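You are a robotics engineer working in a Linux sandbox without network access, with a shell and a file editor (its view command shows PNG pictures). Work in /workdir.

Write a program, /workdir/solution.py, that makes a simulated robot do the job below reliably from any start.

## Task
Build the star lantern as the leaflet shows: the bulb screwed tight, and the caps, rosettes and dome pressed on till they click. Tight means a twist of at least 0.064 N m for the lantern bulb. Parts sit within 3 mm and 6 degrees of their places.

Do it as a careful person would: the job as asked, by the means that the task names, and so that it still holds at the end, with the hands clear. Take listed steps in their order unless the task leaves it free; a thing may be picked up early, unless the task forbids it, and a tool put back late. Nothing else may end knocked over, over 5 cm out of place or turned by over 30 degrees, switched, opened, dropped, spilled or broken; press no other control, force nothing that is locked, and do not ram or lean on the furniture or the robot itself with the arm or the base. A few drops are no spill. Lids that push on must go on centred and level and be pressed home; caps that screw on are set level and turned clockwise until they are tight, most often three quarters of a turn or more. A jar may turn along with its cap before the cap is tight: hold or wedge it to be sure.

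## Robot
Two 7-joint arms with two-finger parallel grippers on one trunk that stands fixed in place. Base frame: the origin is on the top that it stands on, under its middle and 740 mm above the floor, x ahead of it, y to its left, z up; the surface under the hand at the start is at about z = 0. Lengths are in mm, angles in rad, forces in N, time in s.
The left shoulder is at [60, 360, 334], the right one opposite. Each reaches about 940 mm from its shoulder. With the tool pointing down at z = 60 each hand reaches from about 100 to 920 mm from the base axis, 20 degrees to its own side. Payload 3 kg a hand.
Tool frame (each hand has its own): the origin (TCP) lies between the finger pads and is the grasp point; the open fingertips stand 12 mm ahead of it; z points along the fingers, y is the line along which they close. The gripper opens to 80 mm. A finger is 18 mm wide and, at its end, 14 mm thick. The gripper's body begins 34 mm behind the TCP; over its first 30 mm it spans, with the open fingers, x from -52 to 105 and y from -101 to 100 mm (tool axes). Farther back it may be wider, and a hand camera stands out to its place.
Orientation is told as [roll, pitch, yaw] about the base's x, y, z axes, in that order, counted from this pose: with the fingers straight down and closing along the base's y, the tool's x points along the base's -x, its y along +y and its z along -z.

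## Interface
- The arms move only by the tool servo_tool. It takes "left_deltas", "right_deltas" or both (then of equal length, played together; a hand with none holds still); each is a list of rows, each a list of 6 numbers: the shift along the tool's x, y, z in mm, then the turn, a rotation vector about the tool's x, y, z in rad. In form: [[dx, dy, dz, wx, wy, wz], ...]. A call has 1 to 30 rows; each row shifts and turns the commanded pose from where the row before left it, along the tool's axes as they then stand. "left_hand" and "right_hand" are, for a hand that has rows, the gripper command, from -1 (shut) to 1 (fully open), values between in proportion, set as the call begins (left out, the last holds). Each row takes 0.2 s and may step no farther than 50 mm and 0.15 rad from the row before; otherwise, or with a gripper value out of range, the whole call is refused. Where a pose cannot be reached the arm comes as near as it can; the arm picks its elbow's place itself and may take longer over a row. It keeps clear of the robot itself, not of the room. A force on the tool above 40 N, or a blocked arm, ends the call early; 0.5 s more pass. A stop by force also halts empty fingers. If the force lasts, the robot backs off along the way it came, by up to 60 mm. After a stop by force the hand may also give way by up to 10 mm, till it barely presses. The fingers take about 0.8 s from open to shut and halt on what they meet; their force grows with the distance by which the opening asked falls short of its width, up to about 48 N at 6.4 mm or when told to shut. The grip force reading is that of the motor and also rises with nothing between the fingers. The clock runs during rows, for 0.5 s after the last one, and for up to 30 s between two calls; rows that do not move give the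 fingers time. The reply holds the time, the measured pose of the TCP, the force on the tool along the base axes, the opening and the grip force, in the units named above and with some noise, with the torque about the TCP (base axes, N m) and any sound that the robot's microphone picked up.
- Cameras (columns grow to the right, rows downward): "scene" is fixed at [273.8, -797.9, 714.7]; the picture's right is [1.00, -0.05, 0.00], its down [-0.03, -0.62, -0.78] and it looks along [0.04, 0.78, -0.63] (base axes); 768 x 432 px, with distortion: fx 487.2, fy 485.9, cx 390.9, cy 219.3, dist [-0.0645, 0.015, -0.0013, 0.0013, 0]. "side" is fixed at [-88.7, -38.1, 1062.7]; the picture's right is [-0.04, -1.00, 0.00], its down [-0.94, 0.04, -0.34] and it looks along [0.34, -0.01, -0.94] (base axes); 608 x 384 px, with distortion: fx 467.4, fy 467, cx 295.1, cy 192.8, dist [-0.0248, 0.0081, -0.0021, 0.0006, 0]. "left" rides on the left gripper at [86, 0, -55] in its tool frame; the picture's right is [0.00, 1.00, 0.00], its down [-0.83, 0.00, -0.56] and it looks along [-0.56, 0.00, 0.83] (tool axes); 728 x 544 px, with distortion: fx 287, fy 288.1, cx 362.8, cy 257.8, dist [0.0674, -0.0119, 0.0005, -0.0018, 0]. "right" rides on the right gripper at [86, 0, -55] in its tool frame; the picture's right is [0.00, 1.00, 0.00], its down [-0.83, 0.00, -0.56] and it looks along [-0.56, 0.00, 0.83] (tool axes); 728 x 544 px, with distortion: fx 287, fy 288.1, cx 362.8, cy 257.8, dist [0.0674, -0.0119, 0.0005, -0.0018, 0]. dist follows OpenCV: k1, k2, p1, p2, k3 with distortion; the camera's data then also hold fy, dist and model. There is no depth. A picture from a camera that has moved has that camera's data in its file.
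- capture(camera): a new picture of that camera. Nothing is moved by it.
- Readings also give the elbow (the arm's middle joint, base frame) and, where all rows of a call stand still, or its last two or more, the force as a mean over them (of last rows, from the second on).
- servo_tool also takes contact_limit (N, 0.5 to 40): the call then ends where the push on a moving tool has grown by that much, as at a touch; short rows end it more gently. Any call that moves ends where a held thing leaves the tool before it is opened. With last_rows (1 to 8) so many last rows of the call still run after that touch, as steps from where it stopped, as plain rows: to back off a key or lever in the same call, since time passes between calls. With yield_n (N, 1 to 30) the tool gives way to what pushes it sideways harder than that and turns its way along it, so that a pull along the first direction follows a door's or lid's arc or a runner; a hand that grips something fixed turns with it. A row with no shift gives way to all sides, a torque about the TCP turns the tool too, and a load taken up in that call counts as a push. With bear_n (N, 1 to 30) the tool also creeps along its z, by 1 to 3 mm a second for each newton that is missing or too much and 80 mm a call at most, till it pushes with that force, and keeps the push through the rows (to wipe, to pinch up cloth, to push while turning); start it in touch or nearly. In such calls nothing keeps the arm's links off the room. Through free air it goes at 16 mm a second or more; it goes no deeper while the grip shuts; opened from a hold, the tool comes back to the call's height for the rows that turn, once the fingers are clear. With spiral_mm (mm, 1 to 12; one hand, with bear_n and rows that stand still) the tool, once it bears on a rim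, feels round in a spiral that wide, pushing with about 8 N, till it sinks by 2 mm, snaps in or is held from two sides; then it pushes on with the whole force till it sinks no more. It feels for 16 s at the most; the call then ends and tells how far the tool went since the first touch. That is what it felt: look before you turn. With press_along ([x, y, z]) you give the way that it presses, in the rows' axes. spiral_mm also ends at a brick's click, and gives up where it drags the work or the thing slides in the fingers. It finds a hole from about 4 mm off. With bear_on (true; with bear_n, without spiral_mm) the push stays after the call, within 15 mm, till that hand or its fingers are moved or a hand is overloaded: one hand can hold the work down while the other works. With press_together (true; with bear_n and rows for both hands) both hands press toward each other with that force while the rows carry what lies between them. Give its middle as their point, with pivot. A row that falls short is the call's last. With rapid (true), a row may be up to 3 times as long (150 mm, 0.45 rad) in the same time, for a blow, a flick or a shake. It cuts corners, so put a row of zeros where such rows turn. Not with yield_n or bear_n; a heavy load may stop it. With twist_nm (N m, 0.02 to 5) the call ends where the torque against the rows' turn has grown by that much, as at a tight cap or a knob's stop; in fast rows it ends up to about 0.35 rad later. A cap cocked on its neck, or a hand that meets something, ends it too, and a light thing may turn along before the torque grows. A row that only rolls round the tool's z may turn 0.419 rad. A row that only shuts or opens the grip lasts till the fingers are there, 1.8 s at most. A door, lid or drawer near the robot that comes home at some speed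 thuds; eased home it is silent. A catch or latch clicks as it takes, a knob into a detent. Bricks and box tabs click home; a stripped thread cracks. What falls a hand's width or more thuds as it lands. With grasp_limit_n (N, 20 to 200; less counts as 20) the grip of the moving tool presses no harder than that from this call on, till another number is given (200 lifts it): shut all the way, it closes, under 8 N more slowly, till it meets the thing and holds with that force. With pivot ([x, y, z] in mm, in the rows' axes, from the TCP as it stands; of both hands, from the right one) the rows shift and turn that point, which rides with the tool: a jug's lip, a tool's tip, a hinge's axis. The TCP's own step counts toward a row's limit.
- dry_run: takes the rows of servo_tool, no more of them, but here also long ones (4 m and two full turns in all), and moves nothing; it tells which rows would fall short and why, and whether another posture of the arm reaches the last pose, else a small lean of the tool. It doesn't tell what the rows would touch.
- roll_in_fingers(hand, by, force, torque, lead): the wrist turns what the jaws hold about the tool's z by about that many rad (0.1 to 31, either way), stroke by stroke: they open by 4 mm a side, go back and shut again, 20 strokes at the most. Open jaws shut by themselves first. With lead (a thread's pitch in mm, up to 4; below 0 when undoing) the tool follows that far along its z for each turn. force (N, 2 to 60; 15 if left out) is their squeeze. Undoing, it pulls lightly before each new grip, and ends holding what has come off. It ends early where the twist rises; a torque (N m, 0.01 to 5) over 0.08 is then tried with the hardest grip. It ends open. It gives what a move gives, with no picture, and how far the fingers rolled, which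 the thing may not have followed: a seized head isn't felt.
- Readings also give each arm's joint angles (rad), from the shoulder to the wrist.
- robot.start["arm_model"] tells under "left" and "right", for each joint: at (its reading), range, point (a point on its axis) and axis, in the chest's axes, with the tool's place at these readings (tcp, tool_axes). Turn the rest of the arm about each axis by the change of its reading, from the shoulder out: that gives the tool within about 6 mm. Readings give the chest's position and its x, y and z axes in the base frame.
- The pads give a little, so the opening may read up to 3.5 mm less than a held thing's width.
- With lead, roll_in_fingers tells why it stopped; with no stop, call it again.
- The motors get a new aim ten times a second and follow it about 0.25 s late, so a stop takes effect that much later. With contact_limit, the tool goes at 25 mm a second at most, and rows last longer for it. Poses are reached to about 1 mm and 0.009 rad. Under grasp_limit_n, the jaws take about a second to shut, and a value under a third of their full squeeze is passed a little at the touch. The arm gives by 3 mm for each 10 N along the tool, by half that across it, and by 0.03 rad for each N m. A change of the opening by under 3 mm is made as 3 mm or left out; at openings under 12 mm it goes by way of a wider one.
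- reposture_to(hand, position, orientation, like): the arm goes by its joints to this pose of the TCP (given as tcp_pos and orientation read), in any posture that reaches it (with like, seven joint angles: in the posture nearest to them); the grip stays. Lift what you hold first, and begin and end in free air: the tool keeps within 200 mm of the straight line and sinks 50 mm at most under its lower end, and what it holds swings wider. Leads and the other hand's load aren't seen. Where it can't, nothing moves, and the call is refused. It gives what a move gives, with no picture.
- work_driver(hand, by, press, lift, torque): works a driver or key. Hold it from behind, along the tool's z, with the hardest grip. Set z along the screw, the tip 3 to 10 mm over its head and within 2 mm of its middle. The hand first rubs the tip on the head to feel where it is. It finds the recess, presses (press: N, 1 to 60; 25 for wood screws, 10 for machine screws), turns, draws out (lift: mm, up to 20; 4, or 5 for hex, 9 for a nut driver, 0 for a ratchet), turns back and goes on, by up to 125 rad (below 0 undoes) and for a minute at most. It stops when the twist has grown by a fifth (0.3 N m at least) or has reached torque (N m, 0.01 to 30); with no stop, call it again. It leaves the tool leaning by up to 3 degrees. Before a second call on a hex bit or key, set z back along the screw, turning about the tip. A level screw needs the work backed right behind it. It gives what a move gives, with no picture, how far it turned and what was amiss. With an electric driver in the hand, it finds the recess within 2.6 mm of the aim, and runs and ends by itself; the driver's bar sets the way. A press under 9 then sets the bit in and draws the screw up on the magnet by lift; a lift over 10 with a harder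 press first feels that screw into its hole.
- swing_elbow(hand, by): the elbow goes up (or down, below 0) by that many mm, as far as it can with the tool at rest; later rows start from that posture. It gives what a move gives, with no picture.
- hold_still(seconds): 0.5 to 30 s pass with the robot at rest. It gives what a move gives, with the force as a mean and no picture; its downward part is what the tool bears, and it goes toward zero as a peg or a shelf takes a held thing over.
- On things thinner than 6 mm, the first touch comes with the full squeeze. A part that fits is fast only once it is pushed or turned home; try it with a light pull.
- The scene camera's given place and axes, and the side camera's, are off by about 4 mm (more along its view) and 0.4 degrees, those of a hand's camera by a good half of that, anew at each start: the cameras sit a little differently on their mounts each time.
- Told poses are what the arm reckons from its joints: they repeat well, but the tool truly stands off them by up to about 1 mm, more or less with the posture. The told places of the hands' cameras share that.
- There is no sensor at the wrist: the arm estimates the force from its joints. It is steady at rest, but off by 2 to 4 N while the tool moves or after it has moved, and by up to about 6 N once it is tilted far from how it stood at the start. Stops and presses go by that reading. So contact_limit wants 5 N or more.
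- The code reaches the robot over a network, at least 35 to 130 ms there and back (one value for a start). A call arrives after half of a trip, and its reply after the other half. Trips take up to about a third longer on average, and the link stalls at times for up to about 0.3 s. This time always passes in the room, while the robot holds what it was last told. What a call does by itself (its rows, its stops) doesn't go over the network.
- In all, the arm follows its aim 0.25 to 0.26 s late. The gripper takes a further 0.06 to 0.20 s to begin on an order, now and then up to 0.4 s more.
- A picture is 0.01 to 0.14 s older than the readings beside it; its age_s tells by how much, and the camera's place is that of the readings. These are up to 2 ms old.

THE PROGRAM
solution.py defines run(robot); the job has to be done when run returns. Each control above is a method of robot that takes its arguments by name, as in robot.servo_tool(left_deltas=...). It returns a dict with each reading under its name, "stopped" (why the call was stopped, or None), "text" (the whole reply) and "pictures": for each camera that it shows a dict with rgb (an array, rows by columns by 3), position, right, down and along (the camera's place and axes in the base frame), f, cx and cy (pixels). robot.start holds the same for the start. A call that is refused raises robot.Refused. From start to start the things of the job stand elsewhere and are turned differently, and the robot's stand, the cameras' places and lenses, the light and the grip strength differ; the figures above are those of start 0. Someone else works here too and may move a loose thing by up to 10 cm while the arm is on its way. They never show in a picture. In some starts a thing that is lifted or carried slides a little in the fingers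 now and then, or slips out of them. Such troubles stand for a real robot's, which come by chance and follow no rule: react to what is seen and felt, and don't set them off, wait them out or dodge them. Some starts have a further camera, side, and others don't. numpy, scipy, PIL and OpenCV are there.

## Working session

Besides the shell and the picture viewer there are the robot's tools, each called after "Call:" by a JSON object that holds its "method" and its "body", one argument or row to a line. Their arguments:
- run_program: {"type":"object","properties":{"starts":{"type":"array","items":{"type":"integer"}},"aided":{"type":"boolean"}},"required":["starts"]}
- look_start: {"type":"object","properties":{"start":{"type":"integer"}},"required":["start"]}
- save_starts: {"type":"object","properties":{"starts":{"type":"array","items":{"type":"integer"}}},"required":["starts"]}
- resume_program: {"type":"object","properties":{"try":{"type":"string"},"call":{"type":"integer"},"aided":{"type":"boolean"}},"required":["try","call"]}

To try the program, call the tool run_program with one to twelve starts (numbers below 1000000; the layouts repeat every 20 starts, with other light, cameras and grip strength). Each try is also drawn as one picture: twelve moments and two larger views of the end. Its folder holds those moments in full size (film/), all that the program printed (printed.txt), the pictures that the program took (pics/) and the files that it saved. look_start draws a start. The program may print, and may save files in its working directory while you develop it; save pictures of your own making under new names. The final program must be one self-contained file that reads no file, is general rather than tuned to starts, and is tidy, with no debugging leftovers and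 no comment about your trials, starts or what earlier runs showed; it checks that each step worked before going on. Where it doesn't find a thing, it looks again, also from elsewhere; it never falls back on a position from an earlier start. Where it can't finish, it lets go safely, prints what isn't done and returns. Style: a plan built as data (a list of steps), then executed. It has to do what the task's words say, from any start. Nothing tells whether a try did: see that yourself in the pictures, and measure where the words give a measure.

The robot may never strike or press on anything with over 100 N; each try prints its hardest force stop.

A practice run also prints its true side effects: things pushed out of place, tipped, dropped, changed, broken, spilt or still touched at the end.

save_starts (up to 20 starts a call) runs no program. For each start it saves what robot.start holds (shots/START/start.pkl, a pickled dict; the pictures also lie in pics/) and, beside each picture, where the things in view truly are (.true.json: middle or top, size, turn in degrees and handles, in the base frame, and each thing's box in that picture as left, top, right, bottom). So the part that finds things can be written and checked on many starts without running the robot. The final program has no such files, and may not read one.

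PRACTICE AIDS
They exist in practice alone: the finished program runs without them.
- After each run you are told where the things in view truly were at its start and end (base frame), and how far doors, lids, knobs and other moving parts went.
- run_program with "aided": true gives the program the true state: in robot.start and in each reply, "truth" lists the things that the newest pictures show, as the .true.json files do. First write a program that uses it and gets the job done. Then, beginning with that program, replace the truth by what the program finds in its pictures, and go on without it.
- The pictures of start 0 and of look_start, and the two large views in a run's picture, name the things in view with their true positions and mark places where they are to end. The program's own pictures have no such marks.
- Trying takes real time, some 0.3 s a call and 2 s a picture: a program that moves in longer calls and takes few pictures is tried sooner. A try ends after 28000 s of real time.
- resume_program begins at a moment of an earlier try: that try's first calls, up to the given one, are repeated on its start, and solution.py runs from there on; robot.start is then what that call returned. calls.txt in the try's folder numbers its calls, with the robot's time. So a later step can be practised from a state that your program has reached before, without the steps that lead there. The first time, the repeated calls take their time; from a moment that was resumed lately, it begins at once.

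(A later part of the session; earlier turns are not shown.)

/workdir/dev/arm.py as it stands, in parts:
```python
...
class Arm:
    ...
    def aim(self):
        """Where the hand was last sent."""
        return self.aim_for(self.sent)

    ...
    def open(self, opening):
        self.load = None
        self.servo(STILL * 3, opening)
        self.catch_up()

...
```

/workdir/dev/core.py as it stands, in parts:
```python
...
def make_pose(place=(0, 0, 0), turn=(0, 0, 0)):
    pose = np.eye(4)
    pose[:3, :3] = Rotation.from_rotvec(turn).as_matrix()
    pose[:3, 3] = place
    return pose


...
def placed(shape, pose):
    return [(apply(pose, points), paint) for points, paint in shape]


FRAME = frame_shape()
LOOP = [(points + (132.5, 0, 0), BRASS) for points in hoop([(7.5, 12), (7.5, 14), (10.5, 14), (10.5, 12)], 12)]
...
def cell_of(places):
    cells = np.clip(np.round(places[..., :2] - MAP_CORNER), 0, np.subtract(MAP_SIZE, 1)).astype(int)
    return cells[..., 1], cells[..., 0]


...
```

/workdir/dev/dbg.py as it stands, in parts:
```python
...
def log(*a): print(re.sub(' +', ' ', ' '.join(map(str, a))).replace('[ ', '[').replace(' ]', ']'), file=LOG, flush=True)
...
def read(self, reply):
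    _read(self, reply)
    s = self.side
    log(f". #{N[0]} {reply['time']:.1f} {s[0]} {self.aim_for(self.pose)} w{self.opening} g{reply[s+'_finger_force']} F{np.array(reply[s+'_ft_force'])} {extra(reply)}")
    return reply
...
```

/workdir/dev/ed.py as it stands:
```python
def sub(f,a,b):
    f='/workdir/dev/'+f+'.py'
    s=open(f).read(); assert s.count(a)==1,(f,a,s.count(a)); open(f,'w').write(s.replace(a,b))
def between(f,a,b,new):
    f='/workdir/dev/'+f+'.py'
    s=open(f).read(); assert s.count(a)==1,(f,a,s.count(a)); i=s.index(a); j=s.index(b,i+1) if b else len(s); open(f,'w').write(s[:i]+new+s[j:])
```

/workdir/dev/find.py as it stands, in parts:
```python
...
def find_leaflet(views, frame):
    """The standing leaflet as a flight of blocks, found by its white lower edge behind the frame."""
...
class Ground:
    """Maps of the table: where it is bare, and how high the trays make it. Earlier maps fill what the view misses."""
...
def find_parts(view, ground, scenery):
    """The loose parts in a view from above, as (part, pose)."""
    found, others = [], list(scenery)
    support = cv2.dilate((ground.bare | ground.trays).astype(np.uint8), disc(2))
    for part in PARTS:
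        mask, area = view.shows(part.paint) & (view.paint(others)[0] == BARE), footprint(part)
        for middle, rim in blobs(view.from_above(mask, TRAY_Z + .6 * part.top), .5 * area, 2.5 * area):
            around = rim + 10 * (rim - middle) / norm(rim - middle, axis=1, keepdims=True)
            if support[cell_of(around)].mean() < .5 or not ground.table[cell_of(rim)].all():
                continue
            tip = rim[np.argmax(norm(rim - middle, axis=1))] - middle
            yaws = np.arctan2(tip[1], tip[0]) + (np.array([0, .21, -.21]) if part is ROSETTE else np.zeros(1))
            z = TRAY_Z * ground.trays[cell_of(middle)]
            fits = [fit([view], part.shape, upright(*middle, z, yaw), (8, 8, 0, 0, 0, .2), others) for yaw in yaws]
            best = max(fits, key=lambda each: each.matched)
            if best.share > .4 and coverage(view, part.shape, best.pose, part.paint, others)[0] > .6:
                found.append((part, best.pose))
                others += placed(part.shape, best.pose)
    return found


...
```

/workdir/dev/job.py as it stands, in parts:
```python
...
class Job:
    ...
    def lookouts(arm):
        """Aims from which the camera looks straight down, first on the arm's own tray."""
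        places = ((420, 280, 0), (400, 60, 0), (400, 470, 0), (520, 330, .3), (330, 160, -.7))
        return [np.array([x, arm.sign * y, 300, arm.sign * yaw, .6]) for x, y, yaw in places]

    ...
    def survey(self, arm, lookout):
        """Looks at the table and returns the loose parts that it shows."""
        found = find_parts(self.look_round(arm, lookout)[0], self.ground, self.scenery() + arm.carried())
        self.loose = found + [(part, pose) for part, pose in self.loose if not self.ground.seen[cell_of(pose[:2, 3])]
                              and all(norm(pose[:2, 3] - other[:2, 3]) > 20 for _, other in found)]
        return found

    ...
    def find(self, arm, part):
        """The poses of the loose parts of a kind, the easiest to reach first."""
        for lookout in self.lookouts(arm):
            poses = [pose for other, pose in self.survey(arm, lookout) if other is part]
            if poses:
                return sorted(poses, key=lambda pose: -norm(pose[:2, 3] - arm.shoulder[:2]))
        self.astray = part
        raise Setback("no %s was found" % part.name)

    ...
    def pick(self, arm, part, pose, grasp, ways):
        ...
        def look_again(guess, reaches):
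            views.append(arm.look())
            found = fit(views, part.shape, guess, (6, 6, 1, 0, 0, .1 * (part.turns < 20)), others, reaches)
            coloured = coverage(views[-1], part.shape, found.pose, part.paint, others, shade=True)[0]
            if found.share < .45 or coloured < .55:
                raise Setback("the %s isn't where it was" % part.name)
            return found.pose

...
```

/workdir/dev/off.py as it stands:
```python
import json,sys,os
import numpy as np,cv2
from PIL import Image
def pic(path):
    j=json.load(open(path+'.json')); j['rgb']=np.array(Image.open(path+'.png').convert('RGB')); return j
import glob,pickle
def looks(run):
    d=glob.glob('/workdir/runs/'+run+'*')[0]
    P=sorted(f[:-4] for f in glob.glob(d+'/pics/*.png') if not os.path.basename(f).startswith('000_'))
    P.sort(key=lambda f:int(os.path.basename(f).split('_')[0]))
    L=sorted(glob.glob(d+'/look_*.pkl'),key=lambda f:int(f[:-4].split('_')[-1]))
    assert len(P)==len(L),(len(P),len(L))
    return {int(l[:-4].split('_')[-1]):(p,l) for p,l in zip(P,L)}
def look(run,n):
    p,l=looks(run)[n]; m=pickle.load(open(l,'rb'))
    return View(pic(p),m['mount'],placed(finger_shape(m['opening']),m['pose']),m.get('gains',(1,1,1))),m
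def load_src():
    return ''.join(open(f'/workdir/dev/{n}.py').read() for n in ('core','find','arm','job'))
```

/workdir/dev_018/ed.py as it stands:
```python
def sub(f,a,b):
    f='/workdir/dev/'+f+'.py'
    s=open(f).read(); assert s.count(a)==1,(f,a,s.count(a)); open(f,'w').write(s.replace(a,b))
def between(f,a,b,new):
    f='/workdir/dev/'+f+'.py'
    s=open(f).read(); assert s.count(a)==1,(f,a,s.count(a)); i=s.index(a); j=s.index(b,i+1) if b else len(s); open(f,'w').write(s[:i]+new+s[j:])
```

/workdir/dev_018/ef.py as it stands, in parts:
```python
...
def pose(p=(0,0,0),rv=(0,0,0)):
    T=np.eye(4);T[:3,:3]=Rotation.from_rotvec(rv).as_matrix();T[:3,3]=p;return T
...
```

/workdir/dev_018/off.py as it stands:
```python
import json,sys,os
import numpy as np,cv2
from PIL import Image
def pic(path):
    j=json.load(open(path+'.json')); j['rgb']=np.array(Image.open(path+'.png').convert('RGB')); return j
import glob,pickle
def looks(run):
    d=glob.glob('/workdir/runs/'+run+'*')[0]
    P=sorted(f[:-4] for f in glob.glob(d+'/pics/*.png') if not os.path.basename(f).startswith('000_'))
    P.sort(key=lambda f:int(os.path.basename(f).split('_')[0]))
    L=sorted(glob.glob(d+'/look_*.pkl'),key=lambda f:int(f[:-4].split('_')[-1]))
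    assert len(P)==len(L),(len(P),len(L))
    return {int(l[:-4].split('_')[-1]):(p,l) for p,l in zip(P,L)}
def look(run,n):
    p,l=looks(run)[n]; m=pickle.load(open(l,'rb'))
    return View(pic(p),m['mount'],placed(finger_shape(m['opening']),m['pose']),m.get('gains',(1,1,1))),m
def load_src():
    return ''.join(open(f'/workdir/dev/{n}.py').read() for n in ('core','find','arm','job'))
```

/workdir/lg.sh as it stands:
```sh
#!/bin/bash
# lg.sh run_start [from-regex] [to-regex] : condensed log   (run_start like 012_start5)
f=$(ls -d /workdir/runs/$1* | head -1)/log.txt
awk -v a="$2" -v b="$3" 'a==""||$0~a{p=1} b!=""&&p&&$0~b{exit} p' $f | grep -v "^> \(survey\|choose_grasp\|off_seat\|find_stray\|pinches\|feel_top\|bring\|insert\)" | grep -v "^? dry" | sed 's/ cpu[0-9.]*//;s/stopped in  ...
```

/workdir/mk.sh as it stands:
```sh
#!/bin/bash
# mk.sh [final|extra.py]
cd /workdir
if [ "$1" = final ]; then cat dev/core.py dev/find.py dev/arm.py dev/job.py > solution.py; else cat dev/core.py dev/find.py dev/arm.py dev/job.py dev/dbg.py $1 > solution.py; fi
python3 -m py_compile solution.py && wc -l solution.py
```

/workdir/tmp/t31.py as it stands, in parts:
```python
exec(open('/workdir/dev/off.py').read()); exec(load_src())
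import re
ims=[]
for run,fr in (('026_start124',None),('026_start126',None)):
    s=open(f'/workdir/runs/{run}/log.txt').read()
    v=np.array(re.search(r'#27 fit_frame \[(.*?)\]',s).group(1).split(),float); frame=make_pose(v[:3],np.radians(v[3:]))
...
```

View /workdir/tmp/v.png

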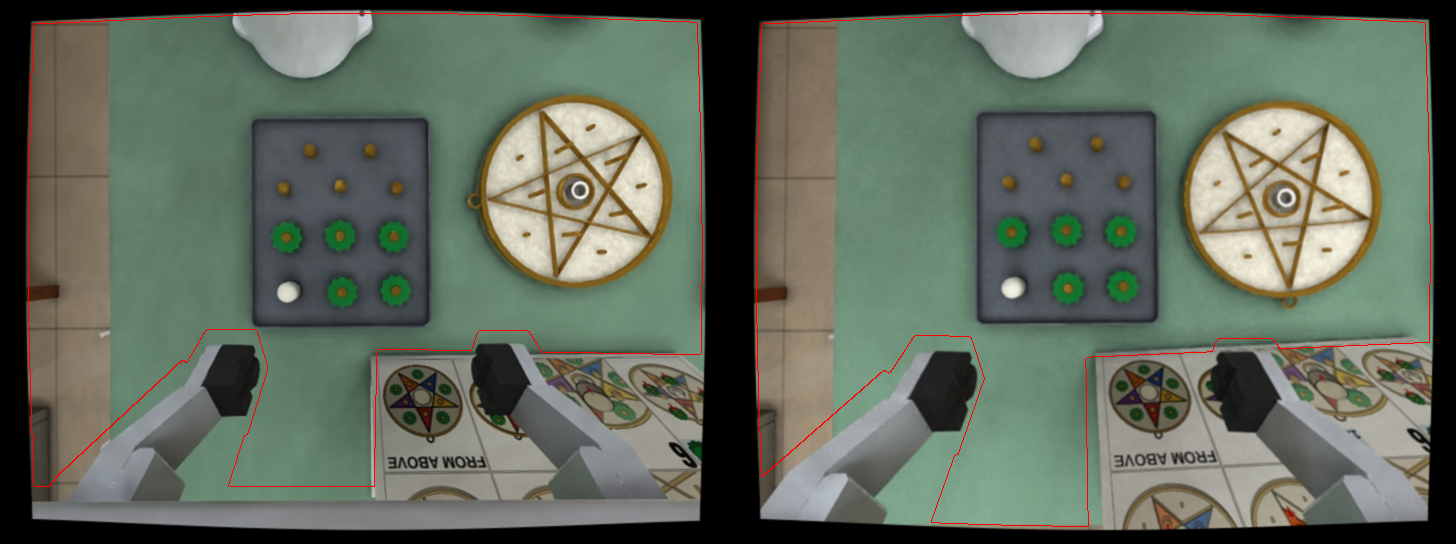

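```bash
cd /workdir && python3 - <<'E'
exec(open('/workdir/dev/ed.py').read())
sub('find','''            around = rim + 10 * (rim - middle) / norm(rim - middle, axis=1, keepdims=True)
            if support[cell_of(around)].mean() < .5 or not ground.table[cell_of(rim)].all():
                continue
            tip = rim[np.argmax(norm(rim - middle, axis=1))] - middle
''','''            radii = norm(rim - middle, axis=1)
            around, compact = rim + 10 * (rim - middle) / radii[:, None], radii.max() < 2 * np.sqrt(area)
            if not (compact and support[cell_of(around)].mean() > .5 and ground.table[cell_of(rim)].all()):
                continue
            tip = rim[np.argmax(radii)] - middle
''')
E
cat > tmp/t32.py <<'E'
exec(open('/workdir/dev/off.py').read()); exec(load_src().replace("            if not (compact and","            STAT.append((part.name,radii.max()/np.sqrt(area),middle))\n            if not (True and"))
import re,collections
c=collections.defaultdict(list)
for run in ('026_start124','026_start126','026_start120','026_start128','026_start119'):
    s=open(f'/workdir/runs/{run}/log.txt').read()
    ns=sorted(looks(run)); lf=None
    for m in list(re.finditer(r'~ #(\d+) fit_frame \[(.*?)\].*\n< survey',s))[:12]:
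        v=np.array(m.group(2).split(),float); frame=make_pose(v[:3],np.radians(v[3:]))
        if lf is None: lf=find_leaflet([look(run,n)[0] for n in (ns[1],ns[3])],frame)
        view=look(run,int(m.group(1)))[0]; sc=placed(FRAME+LOOP,frame)+lf
        STAT=[]; found=find_parts(view,Ground(view,sc),sc)
        for p,T in found:
            r=min([x for x in STAT if x[0]==p.name],key=lambda x:norm(x[2]-T[:2,3]))
            c[p.name.split()[-1]].append((round(float(r[1]),2),int(T[0,3]),int(T[1,3])))
for k,v in c.items(): print(k,len(v),sorted(v)[-5:] if k!='bulb' else sorted(v))
E
python3 tmp/t32.py
```

```text
rosette 177 [(0.76, 403, -86), (0.76, 404, -86), (0.76, 404, -86), (0.77, 334, -88), (0.77, 404, -86)]
bulb 14 [(0.66, 370, -326), (0.66, 403, -224), (0.67, 353, -213), (0.67, 421, -376), (0.68, 412, -377), (1.18, 400, 140), (1.26, 397, 139), (2.44, 544, -259), (2.75, 558, -259), (2.76, 561, -259), (2.87, 486, 69), (2.89, 554, -260), (2.92, 487, 61), (3.01, 485, 72)]
cap 130 [(1.06, 160, -128), (1.06, 160, -128), (1.07, 160, -128), (1.08, 160, -128), (1.08, 160, -128)]
dome 42 [(0.73, 297, 377), (0.73, 297, 387), (0.73, 431, 132), (0.74, 296, 385), (0.89, 397, 116)]
point 95 [(1.13, 211, 505), (1.13, 211, 505), (1.13, 296, 503), (1.13, 296, 503), (1.14, 211, 505)]
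```

```bash
cd /workdir && python3 - <<'E'
exec(open('/workdir/dev/ed.py').read())
sub('find','radii.max() < 2 * np.sqrt(area)','radii.max() < 1.7 * np.sqrt(area)')
sub('job','''        """The poses of the loose parts of a kind, the easiest to reach first."""
        for lookout in self.lookouts(arm):
            poses = [pose for other, pose in self.survey(arm, lookout) if other is part]
            if poses:
                return sorted(poses, key=lambda pose: -norm(pose[:2, 3] - arm.shoulder[:2]))
''','''        """The poses of the loose parts of a kind, the easiest to take first."""
        def difficulty(pose):
            failures = sum(norm(pose[:2, 3] - aim[:2]) < 20 for aim in self.failed_grasps)
            return failures, -norm(pose[:2, 3] - arm.shoulder[:2])

        for lookout in self.lookouts(arm):
            poses = [pose for other, pose in self.survey(arm, lookout) if other is part]
            if poses:
                return sorted(poses, key=difficulty)
''')
sub('job','''            if found.share < .45 or coloured < .55:
''','''            if found.share < .45 or coloured < .55:
                self.failed_grasps.append(grasp)
''')
E
./lg.sh 026_start128 "carry_out cap 3" "carry_out cap 4" | grep -v "fit_frame\|COVER\|look_again" | cut -c1-150 | grep -E "^[<>!S]" | head -50;  ./lg.sh 026_start128 "carry_out dome" | grep -v "fit_frame\|COVER\|look_again" | cut -c1-150 | grep -E "^[<>!S]|snap" | head -50
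```

```text
> carry_out cap 3
< survey ros(337,-76) ros(268,-86) ros(347,-145) ros(274,-156) ros(284,-225) cap(208,-164) cap(166,-209) cap(221,-238)
< choose_grasp [208.14 -163.98 22. 0.88 0.38]
> pick cap
! SETBACK bring the cap left the fingers
SEARCH cap [263.64 -21.4] True true None
< find_stray [264.51 -25.19 7.99] tilt 100
> rescue cap
< pinches 22 4.8 [264.23 -19. 16.27 1.8 -0.] w20; 4.8 [263.63 -16.06 14.27 1.8 -0.] w20;
> set_down
SEARCH cap [452.55 -286.41] True true None
< find_stray [451.55 -285.69 8.01] tilt 85
> rescue cap
< pinches 2949 2.8 [451.56 -285.66 16.07 1.28 0.52] w16; 2.9 [451.6 -285.53 16.67 1.28 0.52] w16;
> set_down
SEARCH cap [520.35 -289.6] True true None
< find_stray [519.54 -289.49 8.39] tilt 3
< survey ros(337,-76) ros(268,-86) ros(347,-145) ros(274,-156) ros(285,-226) cap(167,-209) cap(220,-238) cap(519,-290)
< choose_grasp [519.18 -290.17 15.5 0.28 -0.]
> pick cap
< bring True
< off_seat [0.01 -0.86 0.95]
> click cap 3
> carry_out dome
< survey dom(392,271)
< choose_grasp [391.93 271.32 46.8 -0.37 0.38]
> pick dome
! SETBACK pick the dome left the fingers
SEARCH dome [389.98 269.87] True true None
< find_stray [389.68 269.62 26.97] tilt 0
< survey dom(390,270)
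< choose_grasp [390.33 270.48 45.91 0.08 0.21]
> pick dome
< bring True
< off_seat [-0.64 0.4 0.75]
> click dome
. #635 1111.5 l [271.1 141.5 59.6 -1.36 0.21] w54.6 g27.6 F[-7. 8.8 21.2] heard: snap
```

```bash
cd /workdir && ./mk.sh
```

```text
1511 solution.py
```

Call:
{"method": "run_program", "body": {
  "starts": [129,130,131,132,133,134,135,136,137,138,139,140]
}}

```text
start 129: the program ran to its end; ended at 901 s after 537 calls; force stops 1, the hardest at 40 N; side effects: none; picture: runs/027_start129/film.png
truly, at the start (base frame, mm): lantern frame middle [305.0, -17.0, 22.0], turned -82.0 degrees; red star point middle [414.0, 223.0, 14.0], turned -88.0 degrees; yellow star point middle [257.0, 356.0, 14.0], turned -106.0 degrees; blue star point middle [428.0, 327.0, 14.0], turned -93.0 degrees; orange star point middle [252.0, 246.0, 14.0], turned -84.0 degrees; purple star point middle [342.0, 344.0, 14.0], turned -103.0 degrees; brass cap middle [271.0, -231.0, 13.0], turned -92.0 degrees; brass cap middle [220.0, -264.0, 13.0], turned -92.0 degrees; brass cap middle [265.0, -306.0, 13.0], turned -92.0 degrees; brass cap middle [217.0, -344.0, 13.0], turned -92.0 degrees; brass cap middle [265.0, -381.0, 13.0], turned -92.0 degrees; green rosette middle [406.0, -240.0, 14.0], turned -92.0 degrees; green rosette middle [405.0, -310.0, 14.0], turned -75.0 degrees; green rosette middle [336.0, -239.0, 14.0], turned -58.0 degrees; green rosette middle [331.0, -309.0, 14.0], turned -41.0 degrees; green rosette middle [330.0, -379.0, 14.0], turned -24.0 degrees
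truly, at the end (base frame, mm): lantern frame middle [304.0, -18.0, 22.0], turned -82.0 degrees; red star point middle [367.0, -9.0, 24.0], turned 8.0 degrees; yellow star point middle [308.0, 52.0, 24.0], turned 80.0 degrees; blue star point middle [232.0, 14.0, 24.0], turned 152.0 degrees; orange star point middle [245.0, -70.0, 24.0], turned -135.0 degrees; purple star point middle [328.0, -84.0, 24.0], turned -63.0 degrees; brass cap middle [353.0, -11.0, 43.0], turned -71.0 degrees; brass cap middle [254.0, -60.0, 43.0], turned -55.0 degrees; brass cap middle [305.0, 38.0, 43.0], turned -43.0 degrees; brass cap middle [321.0, -71.0, 43.0], turned -95.0 degrees; brass cap middle [244.0, 8.0, 43.0], turned -19.0 degrees; green rosette middle [357.0, 41.0, 24.0], turned -82.0 degrees; green rosette middle [257.0, 58.0, 24.0], turned -46.0 degrees; green rosette middle [211.0, -32.0, 24.0], turned -9.0 degrees; green rosette middle [281.0, -104.0, 24.0], turned -46.0 degrees; green rosette middle [372.0, -59.0, 24.0], turned -10.0 degrees
blue point: the blue point isn't where it was
The lantern is built.

start 130: the program ran to its end; ended at 1148 s after 693 calls; force stops 0; side effects: none; picture: runs/027_start130/film.png
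truly, at the start (base frame, mm): lantern frame middle [321.0, -27.0, 22.0], turned -83.0 degrees; red star point middle [384.0, 205.0, 14.0], turned -98.0 degrees; yellow star point middle [252.0, 363.0, 14.0], turned -116.0 degrees; blue star point middle [415.0, 305.0, 14.0], turned -103.0 degrees; orange star point middle [228.0, 255.0, 14.0], turned -94.0 degrees; purple star point middle [334.0, 336.0, 14.0], turned -113.0 degrees; brass cap middle [272.0, -240.0, 13.0], turned -89.0 degrees; brass cap middle [223.0, -277.0, 13.0], turned -89.0 degrees; brass cap middle [271.0, -315.0, 13.0], turned -89.0 degrees; brass cap middle [225.0, -356.0, 13.0], turned -89.0 degrees; brass cap middle [276.0, -390.0, 13.0], turned -89.0 degrees; green rosette middle [407.0, -240.0, 14.0], turned -89.0 degrees; green rosette middle [411.0, -310.0, 14.0], turned -72.0 degrees; green rosette middle [337.0, -244.0, 14.0], turned -55.0 degrees; green rosette middle [337.0, -314.0, 14.0], turned -38.0 degrees; green rosette middle [340.0, -384.0, 14.0], turned -21.0 degrees
truly, at the end (base frame, mm): lantern frame middle [245.0, -23.0, 22.0], turned -84.0 degrees; red star point middle [309.0, -18.0, 24.0], turned 6.0 degrees; yellow star point middle [253.0, 46.0, 24.0], turned 78.0 degrees; blue star point middle [174.0, 12.0, 24.0], turned 150.0 degrees; orange star point middle [182.0, -73.0, 24.0], turned -138.0 degrees; purple star point middle [266.0, -91.0, 24.0], turned -66.0 degrees; brass cap middle [294.0, -18.0, 43.0], turned -72.0 degrees; brass cap middle [193.0, -63.0, 43.0], turned -46.0 degrees; brass cap middle [187.0, 5.0, 43.0], turned -63.0 degrees; brass cap middle [260.0, -77.0, 43.0], turned -78.0 degrees; brass cap middle [249.0, 33.0, 43.0],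 turned -21.0 degrees; green rosette middle [301.0, 33.0, 24.0], turned -84.0 degrees; green rosette middle [202.0, 55.0, 24.0], turned -48.0 degrees; green rosette middle [440.0, -119.0, 10.0], turned -75.0 degrees; green rosette middle [337.0, -314.0, 14.0], turned -38.0 degrees; green rosette middle [340.0, -384.0, 14.0], turned -21.0 degrees
bulb: the frame didn't look the same from all sides
rosette 3: the right hand didn't get where it was sent
Not done: rosette 3, rosette 4, rosette 5, dome

start 131: the program ran to its end; ended at 829 s after 522 calls; force stops 0; side effects: none; picture: runs/027_start131/film.png
truly, at the start (base frame, mm): lantern frame middle [335.0, -20.0, 22.0], turned -90.0 degrees; red star point middle [391.0, 248.0, 14.0], turned -77.0 degrees; yellow star point middle [210.0, 348.0, 14.0], turned -95.0 degrees; blue star point middle [384.0, 352.0, 14.0], turned -82.0 degrees; orange star point middle [227.0, 239.0, 14.0], turned -73.0 degrees; purple star point middle [296.0, 352.0, 14.0], turned -92.0 degrees; brass cap middle [240.0, -254.0, 13.0], turned -80.0 degrees; brass cap middle [197.0, -297.0, 13.0], turned -80.0 degrees; brass cap middle [250.0, -328.0, 13.0], turned -80.0 degrees; brass cap middle [211.0, -376.0, 13.0], turned -80.0 degrees; brass cap middle [266.0, -401.0, 13.0], turned -80.0 degrees; green rosette middle [374.0, -233.0, 14.0], turned -80.0 degrees; green rosette middle [388.0, -302.0, 14.0], turned -63.0 degrees; green rosette middle [305.0, -247.0, 14.0], turned -46.0 degrees; green rosette middle [315.0, -316.0, 14.0], turned -29.0 degrees; green rosette middle [330.0, -385.0, 14.0], turned -12.0 degrees
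truly, at the end (base frame, mm): lantern frame middle [335.0, -20.0, 22.0], turned -90.0 degrees; red star point middle [399.0, -21.0, 24.0], turned 0.0 degrees; yellow star point middle [348.0, 48.0, 24.0], turned 72.0 degrees; blue star point middle [267.0, 22.0, 24.0], turned 144.0 degrees; orange star point middle [267.0, -64.0, 24.0], turned -143.0 degrees; purple star point middle [348.0, -90.0, 24.0], turned -72.0 degrees; brass cap middle [344.0, 35.0, 43.0], turned -52.0 degrees; brass cap middle [344.0, -75.0, 43.0], turned -143.0 degrees; brass cap middle [279.0, 14.0, 43.0], turned -37.0 degrees; brass cap middle [279.0, -54.0, 43.0], turned 6.0 degrees; brass cap middle [384.0, -20.0, 43.0], turned -6.0 degrees; green rosette middle [396.0, 30.0, 24.0], turned -90.0 degrees; green rosette middle [300.0, 61.0, 24.0], turned -54.0 degrees; green rosette middle [300.0, -102.0, 24.0], turned -125.0 degrees; green rosette middle [396.0, -71.0, 24.0], turned 18.0 degrees; green rosette middle [240.0, -20.0, 24.0], turned 126.0 degrees
The lantern is built.

start 132: the program ran to its end; ended at 881 s after 528 calls; force stops 0; side effects: none; picture: runs/027_start132/film.png
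truly, at the start (base frame, mm): lantern frame middle [326.0, -13.0, 22.0], turned -99.0 degrees; red star point middle [414.0, 252.0, 14.0], turned -78.0 degrees; yellow star point middle [236.0, 356.0, 14.0], turned -96.0 degrees; blue star point middle [409.0, 357.0, 14.0], turned -83.0 degrees; orange star point middle [250.0, 247.0, 14.0], turned -74.0 degrees; purple star point middle [321.0, 359.0, 14.0], turned -93.0 degrees; brass cap middle [275.0, -231.0, 13.0], turned -92.0 degrees; brass cap middle [225.0, -264.0, 13.0], turned -92.0 degrees; brass cap middle [270.0, -306.0, 13.0], turned -92.0 degrees; brass cap middle [222.0, -344.0, 13.0], turned -92.0 degrees; brass cap middle [271.0, -381.0, 13.0], turned -92.0 degrees; green rosette middle [410.0, -237.0, 14.0], turned -92.0 degrees; green rosette middle [410.0, -307.0, 14.0], turned -75.0 degrees; green rosette middle [340.0, -237.0, 14.0], turned -58.0 degrees; green rosette middle [336.0, -307.0, 14.0], turned -41.0 degrees; green rosette middle [336.0, -377.0, 14.0], turned -24.0 degrees
truly, at the end (base frame, mm): lantern frame middle [326.0, -14.0, 22.0], turned -98.0 degrees; red star point middle [390.0, -24.0, 24.0], turned -9.0 degrees; yellow star point middle [351.0, 52.0, 24.0], turned 63.0 degrees; blue star point middle [267.0, 38.0, 24.0], turned 135.0 degrees; orange star point middle [253.0, -47.0, 24.0], turned -153.0 degrees; purple star point middle [331.0, -84.0, 24.0], turned -80.0 degrees; brass cap middle [375.0, -21.0, 43.0], turned -84.0 degrees; brass cap middle [267.0, -39.0, 43.0], turned -58.0 degrees; brass cap middle [344.0, 40.0, 43.0], turned -56.0 degrees; brass cap middle [328.0, -70.0, 43.0], turned 6.0 degrees; brass cap middle [277.0, 28.0, 43.0], turned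 -21.0 degrees; green rosette middle [394.0, 27.0, 24.0], turned -26.0 degrees; green rosette middle [304.0, 72.0, 24.0], turned -62.0 degrees; green rosette middle [233.0, 0.0, 24.0], turned -26.0 degrees; green rosette middle [280.0, -89.0, 24.0], turned -63.0 degrees; green rosette middle [379.0, -73.0, 24.0], turned -27.0 degrees
orange point: the dome isn't where it was
The lantern is built.

start 133: the program ran to its end; ended at 809 s after 497 calls; force stops 0; side effects: none; picture: runs/027_start133/film.png
truly, at the start (base frame, mm): lantern frame middle [305.0, -25.0, 22.0], turned -86.0 degrees; red star point middle [412.0, 245.0, 14.0], turned -78.0 degrees; yellow star point middle [234.0, 349.0, 14.0], turned -96.0 degrees; blue star point middle [408.0, 349.0, 14.0], turned -83.0 degrees; orange star point middle [248.0, 240.0, 14.0], turned -74.0 degrees; purple star point middle [320.0, 352.0, 14.0], turned -93.0 degrees; brass cap middle [263.0, -229.0, 13.0], turned -88.0 degrees; brass cap middle [214.0, -265.0, 13.0], turned -88.0 degrees; brass cap middle [262.0, -304.0, 13.0], turned -88.0 degrees; brass cap middle [216.0, -345.0, 13.0], turned -88.0 degrees; brass cap middle [267.0, -379.0, 13.0], turned -88.0 degrees; green rosette middle [398.0, -228.0, 14.0], turned -88.0 degrees; green rosette middle [402.0, -298.0, 14.0], turned -71.0 degrees; green rosette middle [328.0, -232.0, 14.0], turned -54.0 degrees; green rosette middle [328.0, -302.0, 14.0], turned -37.0 degrees; green rosette middle [332.0, -372.0, 14.0], turned -20.0 degrees
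truly, at the end (base frame, mm): lantern frame middle [304.0, -24.0, 22.0], turned -86.0 degrees; red star point middle [368.0, -19.0, 24.0], turned 4.0 degrees; yellow star point middle [313.0, 47.0, 24.0], turned 76.0 degrees; blue star point middle [233.0, 15.0, 24.0], turned 148.0 degrees; orange star point middle [240.0, -71.0, 24.0], turned -140.0 degrees; purple star point middle [323.0, -91.0, 24.0], turned -67.0 degrees; brass cap middle [353.0, -20.0, 43.0], turned -72.0 degrees; brass cap middle [251.0, -62.0, 43.0], turned -56.0 degrees; brass cap middle [309.0, 32.0, 43.0], turned -47.0 degrees; brass cap middle [317.0, -78.0, 43.0], turned -97.0 degrees; brass cap middle [246.0, 6.0, 43.0], turned -32.0 degrees; green rosette middle [361.0, 31.0, 24.0], turned -86.0 degrees; green rosette middle [263.0, 55.0, 24.0], turned -50.0 degrees; green rosette middle [210.0, -31.0, 24.0], turned -13.0 degrees; green rosette middle [275.0, -108.0, 24.0], turned -50.0 degrees; green rosette middle [369.0, -69.0, 24.0], turned 95.0 degrees
The lantern is built.

start 134: the program ran to its end; ended at 891 s after 556 calls; force stops 1, the hardest at 40 N; side effects: none; picture: runs/027_start134/film.png
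truly, at the start (base frame, mm): lantern frame middle [339.0, 54.0, 22.0], turned -90.0 degrees; red star point middle [398.0, 313.0, 14.0], turned -76.0 degrees; yellow star point middle [216.0, 410.0, 14.0], turned -94.0 degrees; blue star point middle [390.0, 417.0, 14.0], turned -81.0 degrees; orange star point middle [235.0, 301.0, 14.0], turned -72.0 degrees; purple star point middle [302.0, 416.0, 14.0], turned -91.0 degrees; brass cap middle [285.0, -135.0, 13.0], turned -90.0 degrees; brass cap middle [235.0, -170.0, 13.0], turned -90.0 degrees; brass cap middle [282.0, -210.0, 13.0], turned -90.0 degrees; brass cap middle [235.0, -250.0, 13.0], turned -90.0 degrees; brass cap middle [285.0, -285.0, 13.0], turned -90.0 degrees; green rosette middle [420.0, -138.0, 14.0], turned -90.0 degrees; green rosette middle [422.0, -208.0, 14.0], turned -73.0 degrees; green rosette middle [350.0, -140.0, 14.0], turned -56.0 degrees; green rosette middle [348.0, -210.0, 14.0], turned -39.0 degrees; green rosette middle [350.0, -280.0, 14.0], turned -22.0 degrees
truly, at the end (base frame, mm): lantern frame middle [339.0, 51.0, 22.0], turned -90.0 degrees; red star point middle [403.0, 51.0, 24.0], turned 0.0 degrees; yellow star point middle [352.0, 119.0, 24.0], turned 72.0 degrees; blue star point middle [272.0, 93.0, 24.0], turned 145.0 degrees; orange star point middle [272.0, 7.0, 24.0], turned -143.0 degrees; purple star point middle [353.0, -18.0, 24.0], turned -71.0 degrees; brass cap middle [388.0, 51.0, 43.0], turned -82.0 degrees; brass cap middle [283.0, 85.0, 43.0], turned -76.0 degrees; brass cap middle [348.0, 106.0, 43.0], turned -78.0 degrees; brass cap middle [348.0, -4.0, 43.0], turned -71.0 degrees; brass cap middle [283.0, 17.0, 43.0], turned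 -88.0 degrees; green rosette middle [399.0, 102.0, 24.0], turned -17.0 degrees; green rosette middle [303.0, 133.0, 24.0], turned -89.0 degrees; green rosette middle [244.0, 51.0, 24.0], turned -17.0 degrees; green rosette middle [304.0, -31.0, 24.0], turned -90.0 degrees; green rosette middle [400.0, 1.0, 24.0], turned -53.0 degrees
The lantern is built.

start 135: the program ran to its end; ended at 840 s after 520 calls; force stops 0; side effects: none; picture: runs/027_start135/film.png
truly, at the start (base frame, mm): lantern frame middle [333.0, -18.0, 22.0], turned -97.0 degrees; red star point middle [388.0, 250.0, 14.0], turned -79.0 degrees; yellow star point middle [212.0, 357.0, 14.0], turned -97.0 degrees; blue star point middle [385.0, 355.0, 14.0], turned -84.0 degrees; orange star point middle [224.0, 247.0, 14.0], turned -75.0 degrees; purple star point middle [297.0, 358.0, 14.0], turned -94.0 degrees; brass cap middle [257.0, -248.0, 13.0], turned -85.0 degrees; brass cap middle [210.0, -288.0, 13.0], turned -85.0 degrees; brass cap middle [261.0, -323.0, 13.0], turned -85.0 degrees; brass cap middle [218.0, -367.0, 13.0], turned -85.0 degrees; brass cap middle [271.0, -397.0, 13.0], turned -85.0 degrees; green rosette middle [391.0, -239.0, 14.0], turned -85.0 degrees; green rosette middle [400.0, -308.0, 14.0], turned -68.0 degrees; green rosette middle [322.0, -247.0, 14.0], turned -51.0 degrees; green rosette middle [326.0, -317.0, 14.0], turned -34.0 degrees; green rosette middle [335.0, -386.0, 14.0], turned -17.0 degrees
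truly, at the end (base frame, mm): lantern frame middle [335.0, -20.0, 22.0], turned -97.0 degrees; red star point middle [399.0, -27.0, 24.0], turned -7.0 degrees; yellow star point middle [357.0, 47.0, 24.0], turned 66.0 degrees; blue star point middle [274.0, 31.0, 24.0], turned 137.0 degrees; orange star point middle [263.0, -55.0, 24.0], turned -151.0 degrees; purple star point middle [341.0, -90.0, 24.0], turned -79.0 degrees; brass cap middle [384.0, -26.0, 43.0], turned -73.0 degrees; brass cap middle [276.0, -47.0, 43.0], turned -76.0 degrees; brass cap middle [284.0, 21.0, 43.0], turned -30.0 degrees; brass cap middle [337.0, -76.0, 43.0], turned -94.0 degrees; brass cap middle [351.0, 34.0, 43.0], turned -29.0 degrees; green rosette middle [402.0, 23.0, 24.0], turned -17.0 degrees; green rosette middle [310.0, 66.0, 24.0], turned -64.0 degrees; green rosette middle [241.0, -8.0, 24.0], turned -25.0 degrees; green rosette middle [389.0, -78.0, 24.0], turned 11.0 degrees; green rosette middle [290.0, -97.0, 24.0], turned 11.0 degrees
The lantern is built.

start 136: the program ran to its end; ended at 837 s after 527 calls; force stops 0; side effects: none; picture: runs/027_start136/film.png
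truly, at the start (base frame, mm): lantern frame middle [352.0, 8.0, 22.0], turned 92.0 degrees; red star point middle [389.0, 244.0, 14.0], turned -84.0 degrees; yellow star point middle [223.0, 366.0, 14.0], turned -102.0 degrees; blue star point middle [396.0, 348.0, 14.0], turned -89.0 degrees; orange star point middle [226.0, 256.0, 14.0], turned -80.0 degrees; purple star point middle [309.0, 360.0, 14.0], turned -99.0 degrees; brass cap middle [285.0, -185.0, 13.0], turned -90.0 degrees; brass cap middle [235.0, -220.0, 13.0], turned -90.0 degrees; brass cap middle [282.0, -260.0, 13.0], turned -90.0 degrees; brass cap middle [235.0, -300.0, 13.0], turned -90.0 degrees; brass cap middle [285.0, -335.0, 13.0], turned -90.0 degrees; green rosette middle [420.0, -188.0, 14.0], turned -90.0 degrees; green rosette middle [422.0, -258.0, 14.0], turned -73.0 degrees; green rosette middle [350.0, -190.0, 14.0], turned -56.0 degrees; green rosette middle [348.0, -260.0, 14.0], turned -39.0 degrees; green rosette middle [350.0, -330.0, 14.0], turned -22.0 degrees
truly, at the end (base frame, mm): lantern frame middle [354.0, 6.0, 22.0], turned 92.0 degrees; red star point middle [291.0, 4.0, 24.0], turned -177.0 degrees; yellow star point middle [344.0, -63.0, 24.0], turned -106.0 degrees; blue star point middle [424.0, -34.0, 24.0], turned -33.0 degrees; orange star point middle [420.0, 52.0, 24.0], turned 38.0 degrees; purple star point middle [338.0, 75.0, 24.0], turned 110.0 degrees; brass cap middle [305.0, 4.0, 43.0], turned -76.0 degrees; brass cap middle [408.0, 42.0, 43.0], turned -65.0 degrees; brass cap middle [347.0, -50.0, 43.0], turned -67.0 degrees; brass cap middle [342.0, 61.0, 43.0], turned -56.0 degrees; brass cap middle [411.0, -26.0, 43.0], turned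 -66.0 degrees; green rosette middle [295.0, -47.0, 24.0], turned -15.0 degrees; green rosette middle [393.0, -74.0, 24.0], turned -51.0 degrees; green rosette middle [448.0, 10.0, 24.0], turned -87.0 degrees; green rosette middle [386.0, 89.0, 24.0], turned -88.0 degrees; green rosette middle [291.0, 54.0, 24.0], turned -16.0 degrees
The lantern is built.

start 137: the program ran to its end; ended at 817 s after 511 calls; force stops 0; side effects: none; picture: runs/027_start137/film.png
truly, at the start (base frame, mm): lantern frame middle [303.0, -10.0, 22.0], turned -98.0 degrees; red star point middle [406.0, 224.0, 14.0], turned -91.0 degrees; yellow star point middle [255.0, 365.0, 14.0], turned -109.0 degrees; blue star point middle [424.0, 327.0, 14.0], turned -96.0 degrees; orange star point middle [245.0, 255.0, 14.0], turned -87.0 degrees; purple star point middle [339.0, 349.0, 14.0], turned -106.0 degrees; brass cap middle [265.0, -226.0, 13.0], turned -91.0 degrees; brass cap middle [215.0, -260.0, 13.0], turned -91.0 degrees; brass cap middle [261.0, -301.0, 13.0], turned -91.0 degrees; brass cap middle [213.0, -340.0, 13.0], turned -91.0 degrees; brass cap middle [262.0, -376.0, 13.0], turned -91.0 degrees; green rosette middle [400.0, -232.0, 14.0], turned -91.0 degrees; green rosette middle [401.0, -302.0, 14.0], turned -74.0 degrees; green rosette middle [330.0, -232.0, 14.0], turned -57.0 degrees; green rosette middle [327.0, -302.0, 14.0], turned -40.0 degrees; green rosette middle [327.0, -372.0, 14.0], turned -23.0 degrees
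truly, at the end (base frame, mm): lantern frame middle [302.0, -11.0, 22.0], turned -99.0 degrees; red star point middle [366.0, -20.0, 24.0], turned -9.0 degrees; yellow star point middle [326.0, 54.0, 24.0], turned 63.0 degrees; blue star point middle [243.0, 41.0, 24.0], turned 135.0 degrees; orange star point middle [230.0, -43.0, 24.0], turned -153.0 degrees; purple star point middle [305.0, -82.0, 24.0], turned -81.0 degrees; brass cap middle [351.0, -19.0, 43.0], turned -70.0 degrees; brass cap middle [242.0, -36.0, 43.0], turned -60.0 degrees; brass cap middle [320.0, 42.0, 43.0], turned -40.0 degrees; brass cap middle [303.0, -67.0, 43.0], turned -35.0 degrees; brass cap middle [252.0, 31.0, 43.0], turned -32.0 degrees; green rosette middle [370.0, 30.0, 24.0], turned -22.0 degrees; green rosette middle [280.0, 75.0, 24.0], turned -65.0 degrees; green rosette middle [208.0, 4.0, 24.0], turned -26.0 degrees; green rosette middle [254.0, -86.0, 24.0], turned -68.0 degrees; green rosette middle [354.0, -70.0, 24.0], turned -29.0 degrees
The lantern is built.

start 138: the program ran to its end; ended at 899 s after 540 calls; force stops 0; side effects: none; picture: runs/027_start138/film.png
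truly, at the start (base frame, mm): lantern frame middle [331.0, -31.0, 22.0], turned -92.0 degrees; red star point middle [394.0, 203.0, 14.0], turned -86.0 degrees; yellow star point middle [232.0, 331.0, 14.0], turned -104.0 degrees; blue star point middle [404.0, 308.0, 14.0], turned -91.0 degrees; orange star point middle [231.0, 221.0, 14.0], turned -82.0 degrees; purple star point middle [317.0, 322.0, 14.0], turned -101.0 degrees; brass cap middle [273.0, -232.0, 13.0], turned -93.0 degrees; brass cap middle [221.0, -264.0, 13.0], turned -93.0 degrees; brass cap middle [266.0, -306.0, 13.0], turned -93.0 degrees; brass cap middle [217.0, -344.0, 13.0], turned -93.0 degrees; brass cap middle [265.0, -381.0, 13.0], turned -93.0 degrees; green rosette middle [408.0, -241.0, 14.0], turned -93.0 degrees; green rosette middle [406.0, -311.0, 14.0], turned -76.0 degrees; green rosette middle [338.0, -240.0, 14.0], turned -59.0 degrees; green rosette middle [332.0, -310.0, 14.0], turned -42.0 degrees; green rosette middle [331.0, -380.0, 14.0], turned -25.0 degrees
truly, at the end (base frame, mm): lantern frame middle [330.0, -33.0, 22.0], turned -92.0 degrees; red star point middle [395.0, -35.0, 24.0], turned -2.0 degrees; yellow star point middle [347.0, 35.0, 24.0], turned 70.0 degrees; blue star point middle [265.0, 12.0, 24.0], turned 142.0 degrees; orange star point middle [263.0, -74.0, 24.0], turned -146.0 degrees; purple star point middle [343.0, -102.0, 24.0], turned -74.0 degrees; brass cap middle [380.0, -34.0, 43.0], turned -69.0 degrees; brass cap middle [274.0, -65.0, 43.0], turned -81.0 degrees; brass cap middle [341.0, 22.0, 43.0], turned -53.0 degrees; brass cap middle [338.0, -88.0, 43.0], turned -106.0 degrees; brass cap middle [276.0, 3.0, 43.0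], turned -39.0 degrees; green rosette middle [393.0, 16.0, 24.0], turned -92.0 degrees; green rosette middle [298.0, 50.0, 24.0], turned -56.0 degrees; green rosette middle [236.0, -30.0, 24.0], turned -19.0 degrees; green rosette middle [293.0, -113.0, 24.0], turned -56.0 degrees; green rosette middle [390.0, -85.0, 24.0], turned 88.0 degrees
orange point: the orange point isn't where it was
The lantern is built.

start 139: the program ran to its end; ended at 847 s after 525 calls; force stops 0; side effects: none; picture: runs/027_start139/film.png
truly, at the start (base frame, mm): lantern frame middle [301.0, 112.0, 22.0], turned -91.0 degrees; red star point middle [379.0, 368.0, 14.0], turned -94.0 degrees; yellow star point middle [235.0, 516.0, 14.0], turned -112.0 degrees; blue star point middle [403.0, 470.0, 14.0], turned -99.0 degrees; orange star point middle [220.0, 407.0, 14.0], turned -90.0 degrees; purple star point middle [319.0, 496.0, 14.0], turned -109.0 degrees; brass cap middle [268.0, -84.0, 13.0], turned -90.0 degrees; brass cap middle [218.0, -119.0, 13.0], turned -90.0 degrees; brass cap middle [265.0, -159.0, 13.0], turned -90.0 degrees; brass cap middle [218.0, -199.0, 13.0], turned -90.0 degrees; brass cap middle [268.0, -234.0, 13.0], turned -90.0 degrees; green rosette middle [403.0, -87.0, 14.0], turned -90.0 degrees; green rosette middle [405.0, -157.0, 14.0], turned -73.0 degrees; green rosette middle [333.0, -89.0, 14.0], turned -56.0 degrees; green rosette middle [331.0, -159.0, 14.0], turned -39.0 degrees; green rosette middle [333.0, -229.0, 14.0], turned -22.0 degrees
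truly, at the end (base frame, mm): lantern frame middle [301.0, 111.0, 22.0], turned -91.0 degrees; red star point middle [364.0, 110.0, 24.0], turned -1.0 degrees; yellow star point middle [316.0, 179.0, 24.0], turned 71.0 degrees; blue star point middle [234.0, 156.0, 24.0], turned 143.0 degrees; orange star point middle [232.0, 70.0, 24.0], turned -145.0 degrees; purple star point middle [313.0, 42.0, 24.0], turned -73.0 degrees; brass cap middle [350.0, 110.0, 43.0], turned -90.0 degrees; brass cap middle [311.0, 166.0, 43.0], turned -66.0 degrees; brass cap middle [246.0, 146.0, 43.0], turned -83.0 degrees; brass cap middle [309.0, 56.0, 43.0], turned -86.0 degrees; brass cap middle [244.0, 78.0, 43.0], turned -88.0 degrees; green rosette middle [363.0, 160.0, 24.0], turned -19.0 degrees; green rosette middle [267.0, 194.0, 24.0], turned -91.0 degrees; green rosette middle [206.0, 113.0, 24.0], turned -19.0 degrees; green rosette middle [264.0, 30.0, 24.0], turned -92.0 degrees; green rosette middle [361.0, 59.0, 24.0], turned -54.0 degrees
blue point: the blue point isn't where it was
The lantern is built.

start 140: the program ran to its end; ended at 1408 s after 1007 calls; force stops 0; side effects: none; picture: runs/027_start140/film.png
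truly, at the start (base frame, mm): lantern frame middle [285.0, 33.0, 22.0], turned -80.0 degrees; red star point middle [368.0, 286.0, 14.0], turned -76.0 degrees; yellow star point middle [186.0, 384.0, 14.0], turned -94.0 degrees; blue star point middle [359.0, 391.0, 14.0], turned -81.0 degrees; orange star point middle [204.0, 275.0, 14.0], turned -72.0 degrees; purple star point middle [272.0, 390.0, 14.0], turned -91.0 degrees; brass cap middle [235.0, -185.0, 13.0], turned -90.0 degrees; brass cap middle [185.0, -220.0, 13.0], turned -90.0 degrees; brass cap middle [232.0, -260.0, 13.0], turned -90.0 degrees; brass cap middle [185.0, -300.0, 13.0], turned -90.0 degrees; brass cap middle [235.0, -335.0, 13.0], turned -90.0 degrees; green rosette middle [370.0, -188.0, 14.0], turned -90.0 degrees; green rosette middle [372.0, -258.0, 14.0], turned -73.0 degrees; green rosette middle [300.0, -190.0, 14.0], turned -56.0 degrees; green rosette middle [298.0, -260.0, 14.0], turned -39.0 degrees; green rosette middle [300.0, -330.0, 14.0], turned -22.0 degrees
truly, at the end (base frame, mm): lantern frame middle [238.0, 81.0, 22.0], turned -81.0 degrees; red star point middle [302.0, 91.0, 24.0], turned 9.0 degrees; yellow star point middle [242.0, 151.0, 24.0], turned 81.0 degrees; blue star point middle [165.0, 114.0, 24.0], turned 152.0 degrees; orange star point middle [178.0, 29.0, 24.0], turned -134.0 degrees; purple star point middle [263.0, 16.0, 24.0], turned -63.0 degrees; brass cap middle [287.0, 89.0, 43.0], turned -69.0 degrees; brass cap middle [178.0, 107.0, 43.0], turned -78.0 degrees; brass cap middle [239.0, 137.0, 43.0], turned -58.0 degrees; brass cap middle [255.0, 28.0, 43.0], turned -70.0 degrees; brass cap middle [188.0, 39.0, 43.0], turned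 -37.0 degrees; green rosette middle [291.0, 140.0, 24.0], turned -9.0 degrees; green rosette middle [191.0, 157.0, 24.0], turned -46.0 degrees; green rosette middle [548.0, -343.0, 21.0], turned -88.0 degrees; green rosette middle [298.0, -260.0, 14.0], turned -39.0 degrees; green rosette middle [300.0, -330.0, 14.0], turned -22.0 degrees
bulb: the frame didn't look the same from all sides
rosette 3: the rosette left the fingers
Not done: rosette 3, rosette 4, rosette 5, dome
```

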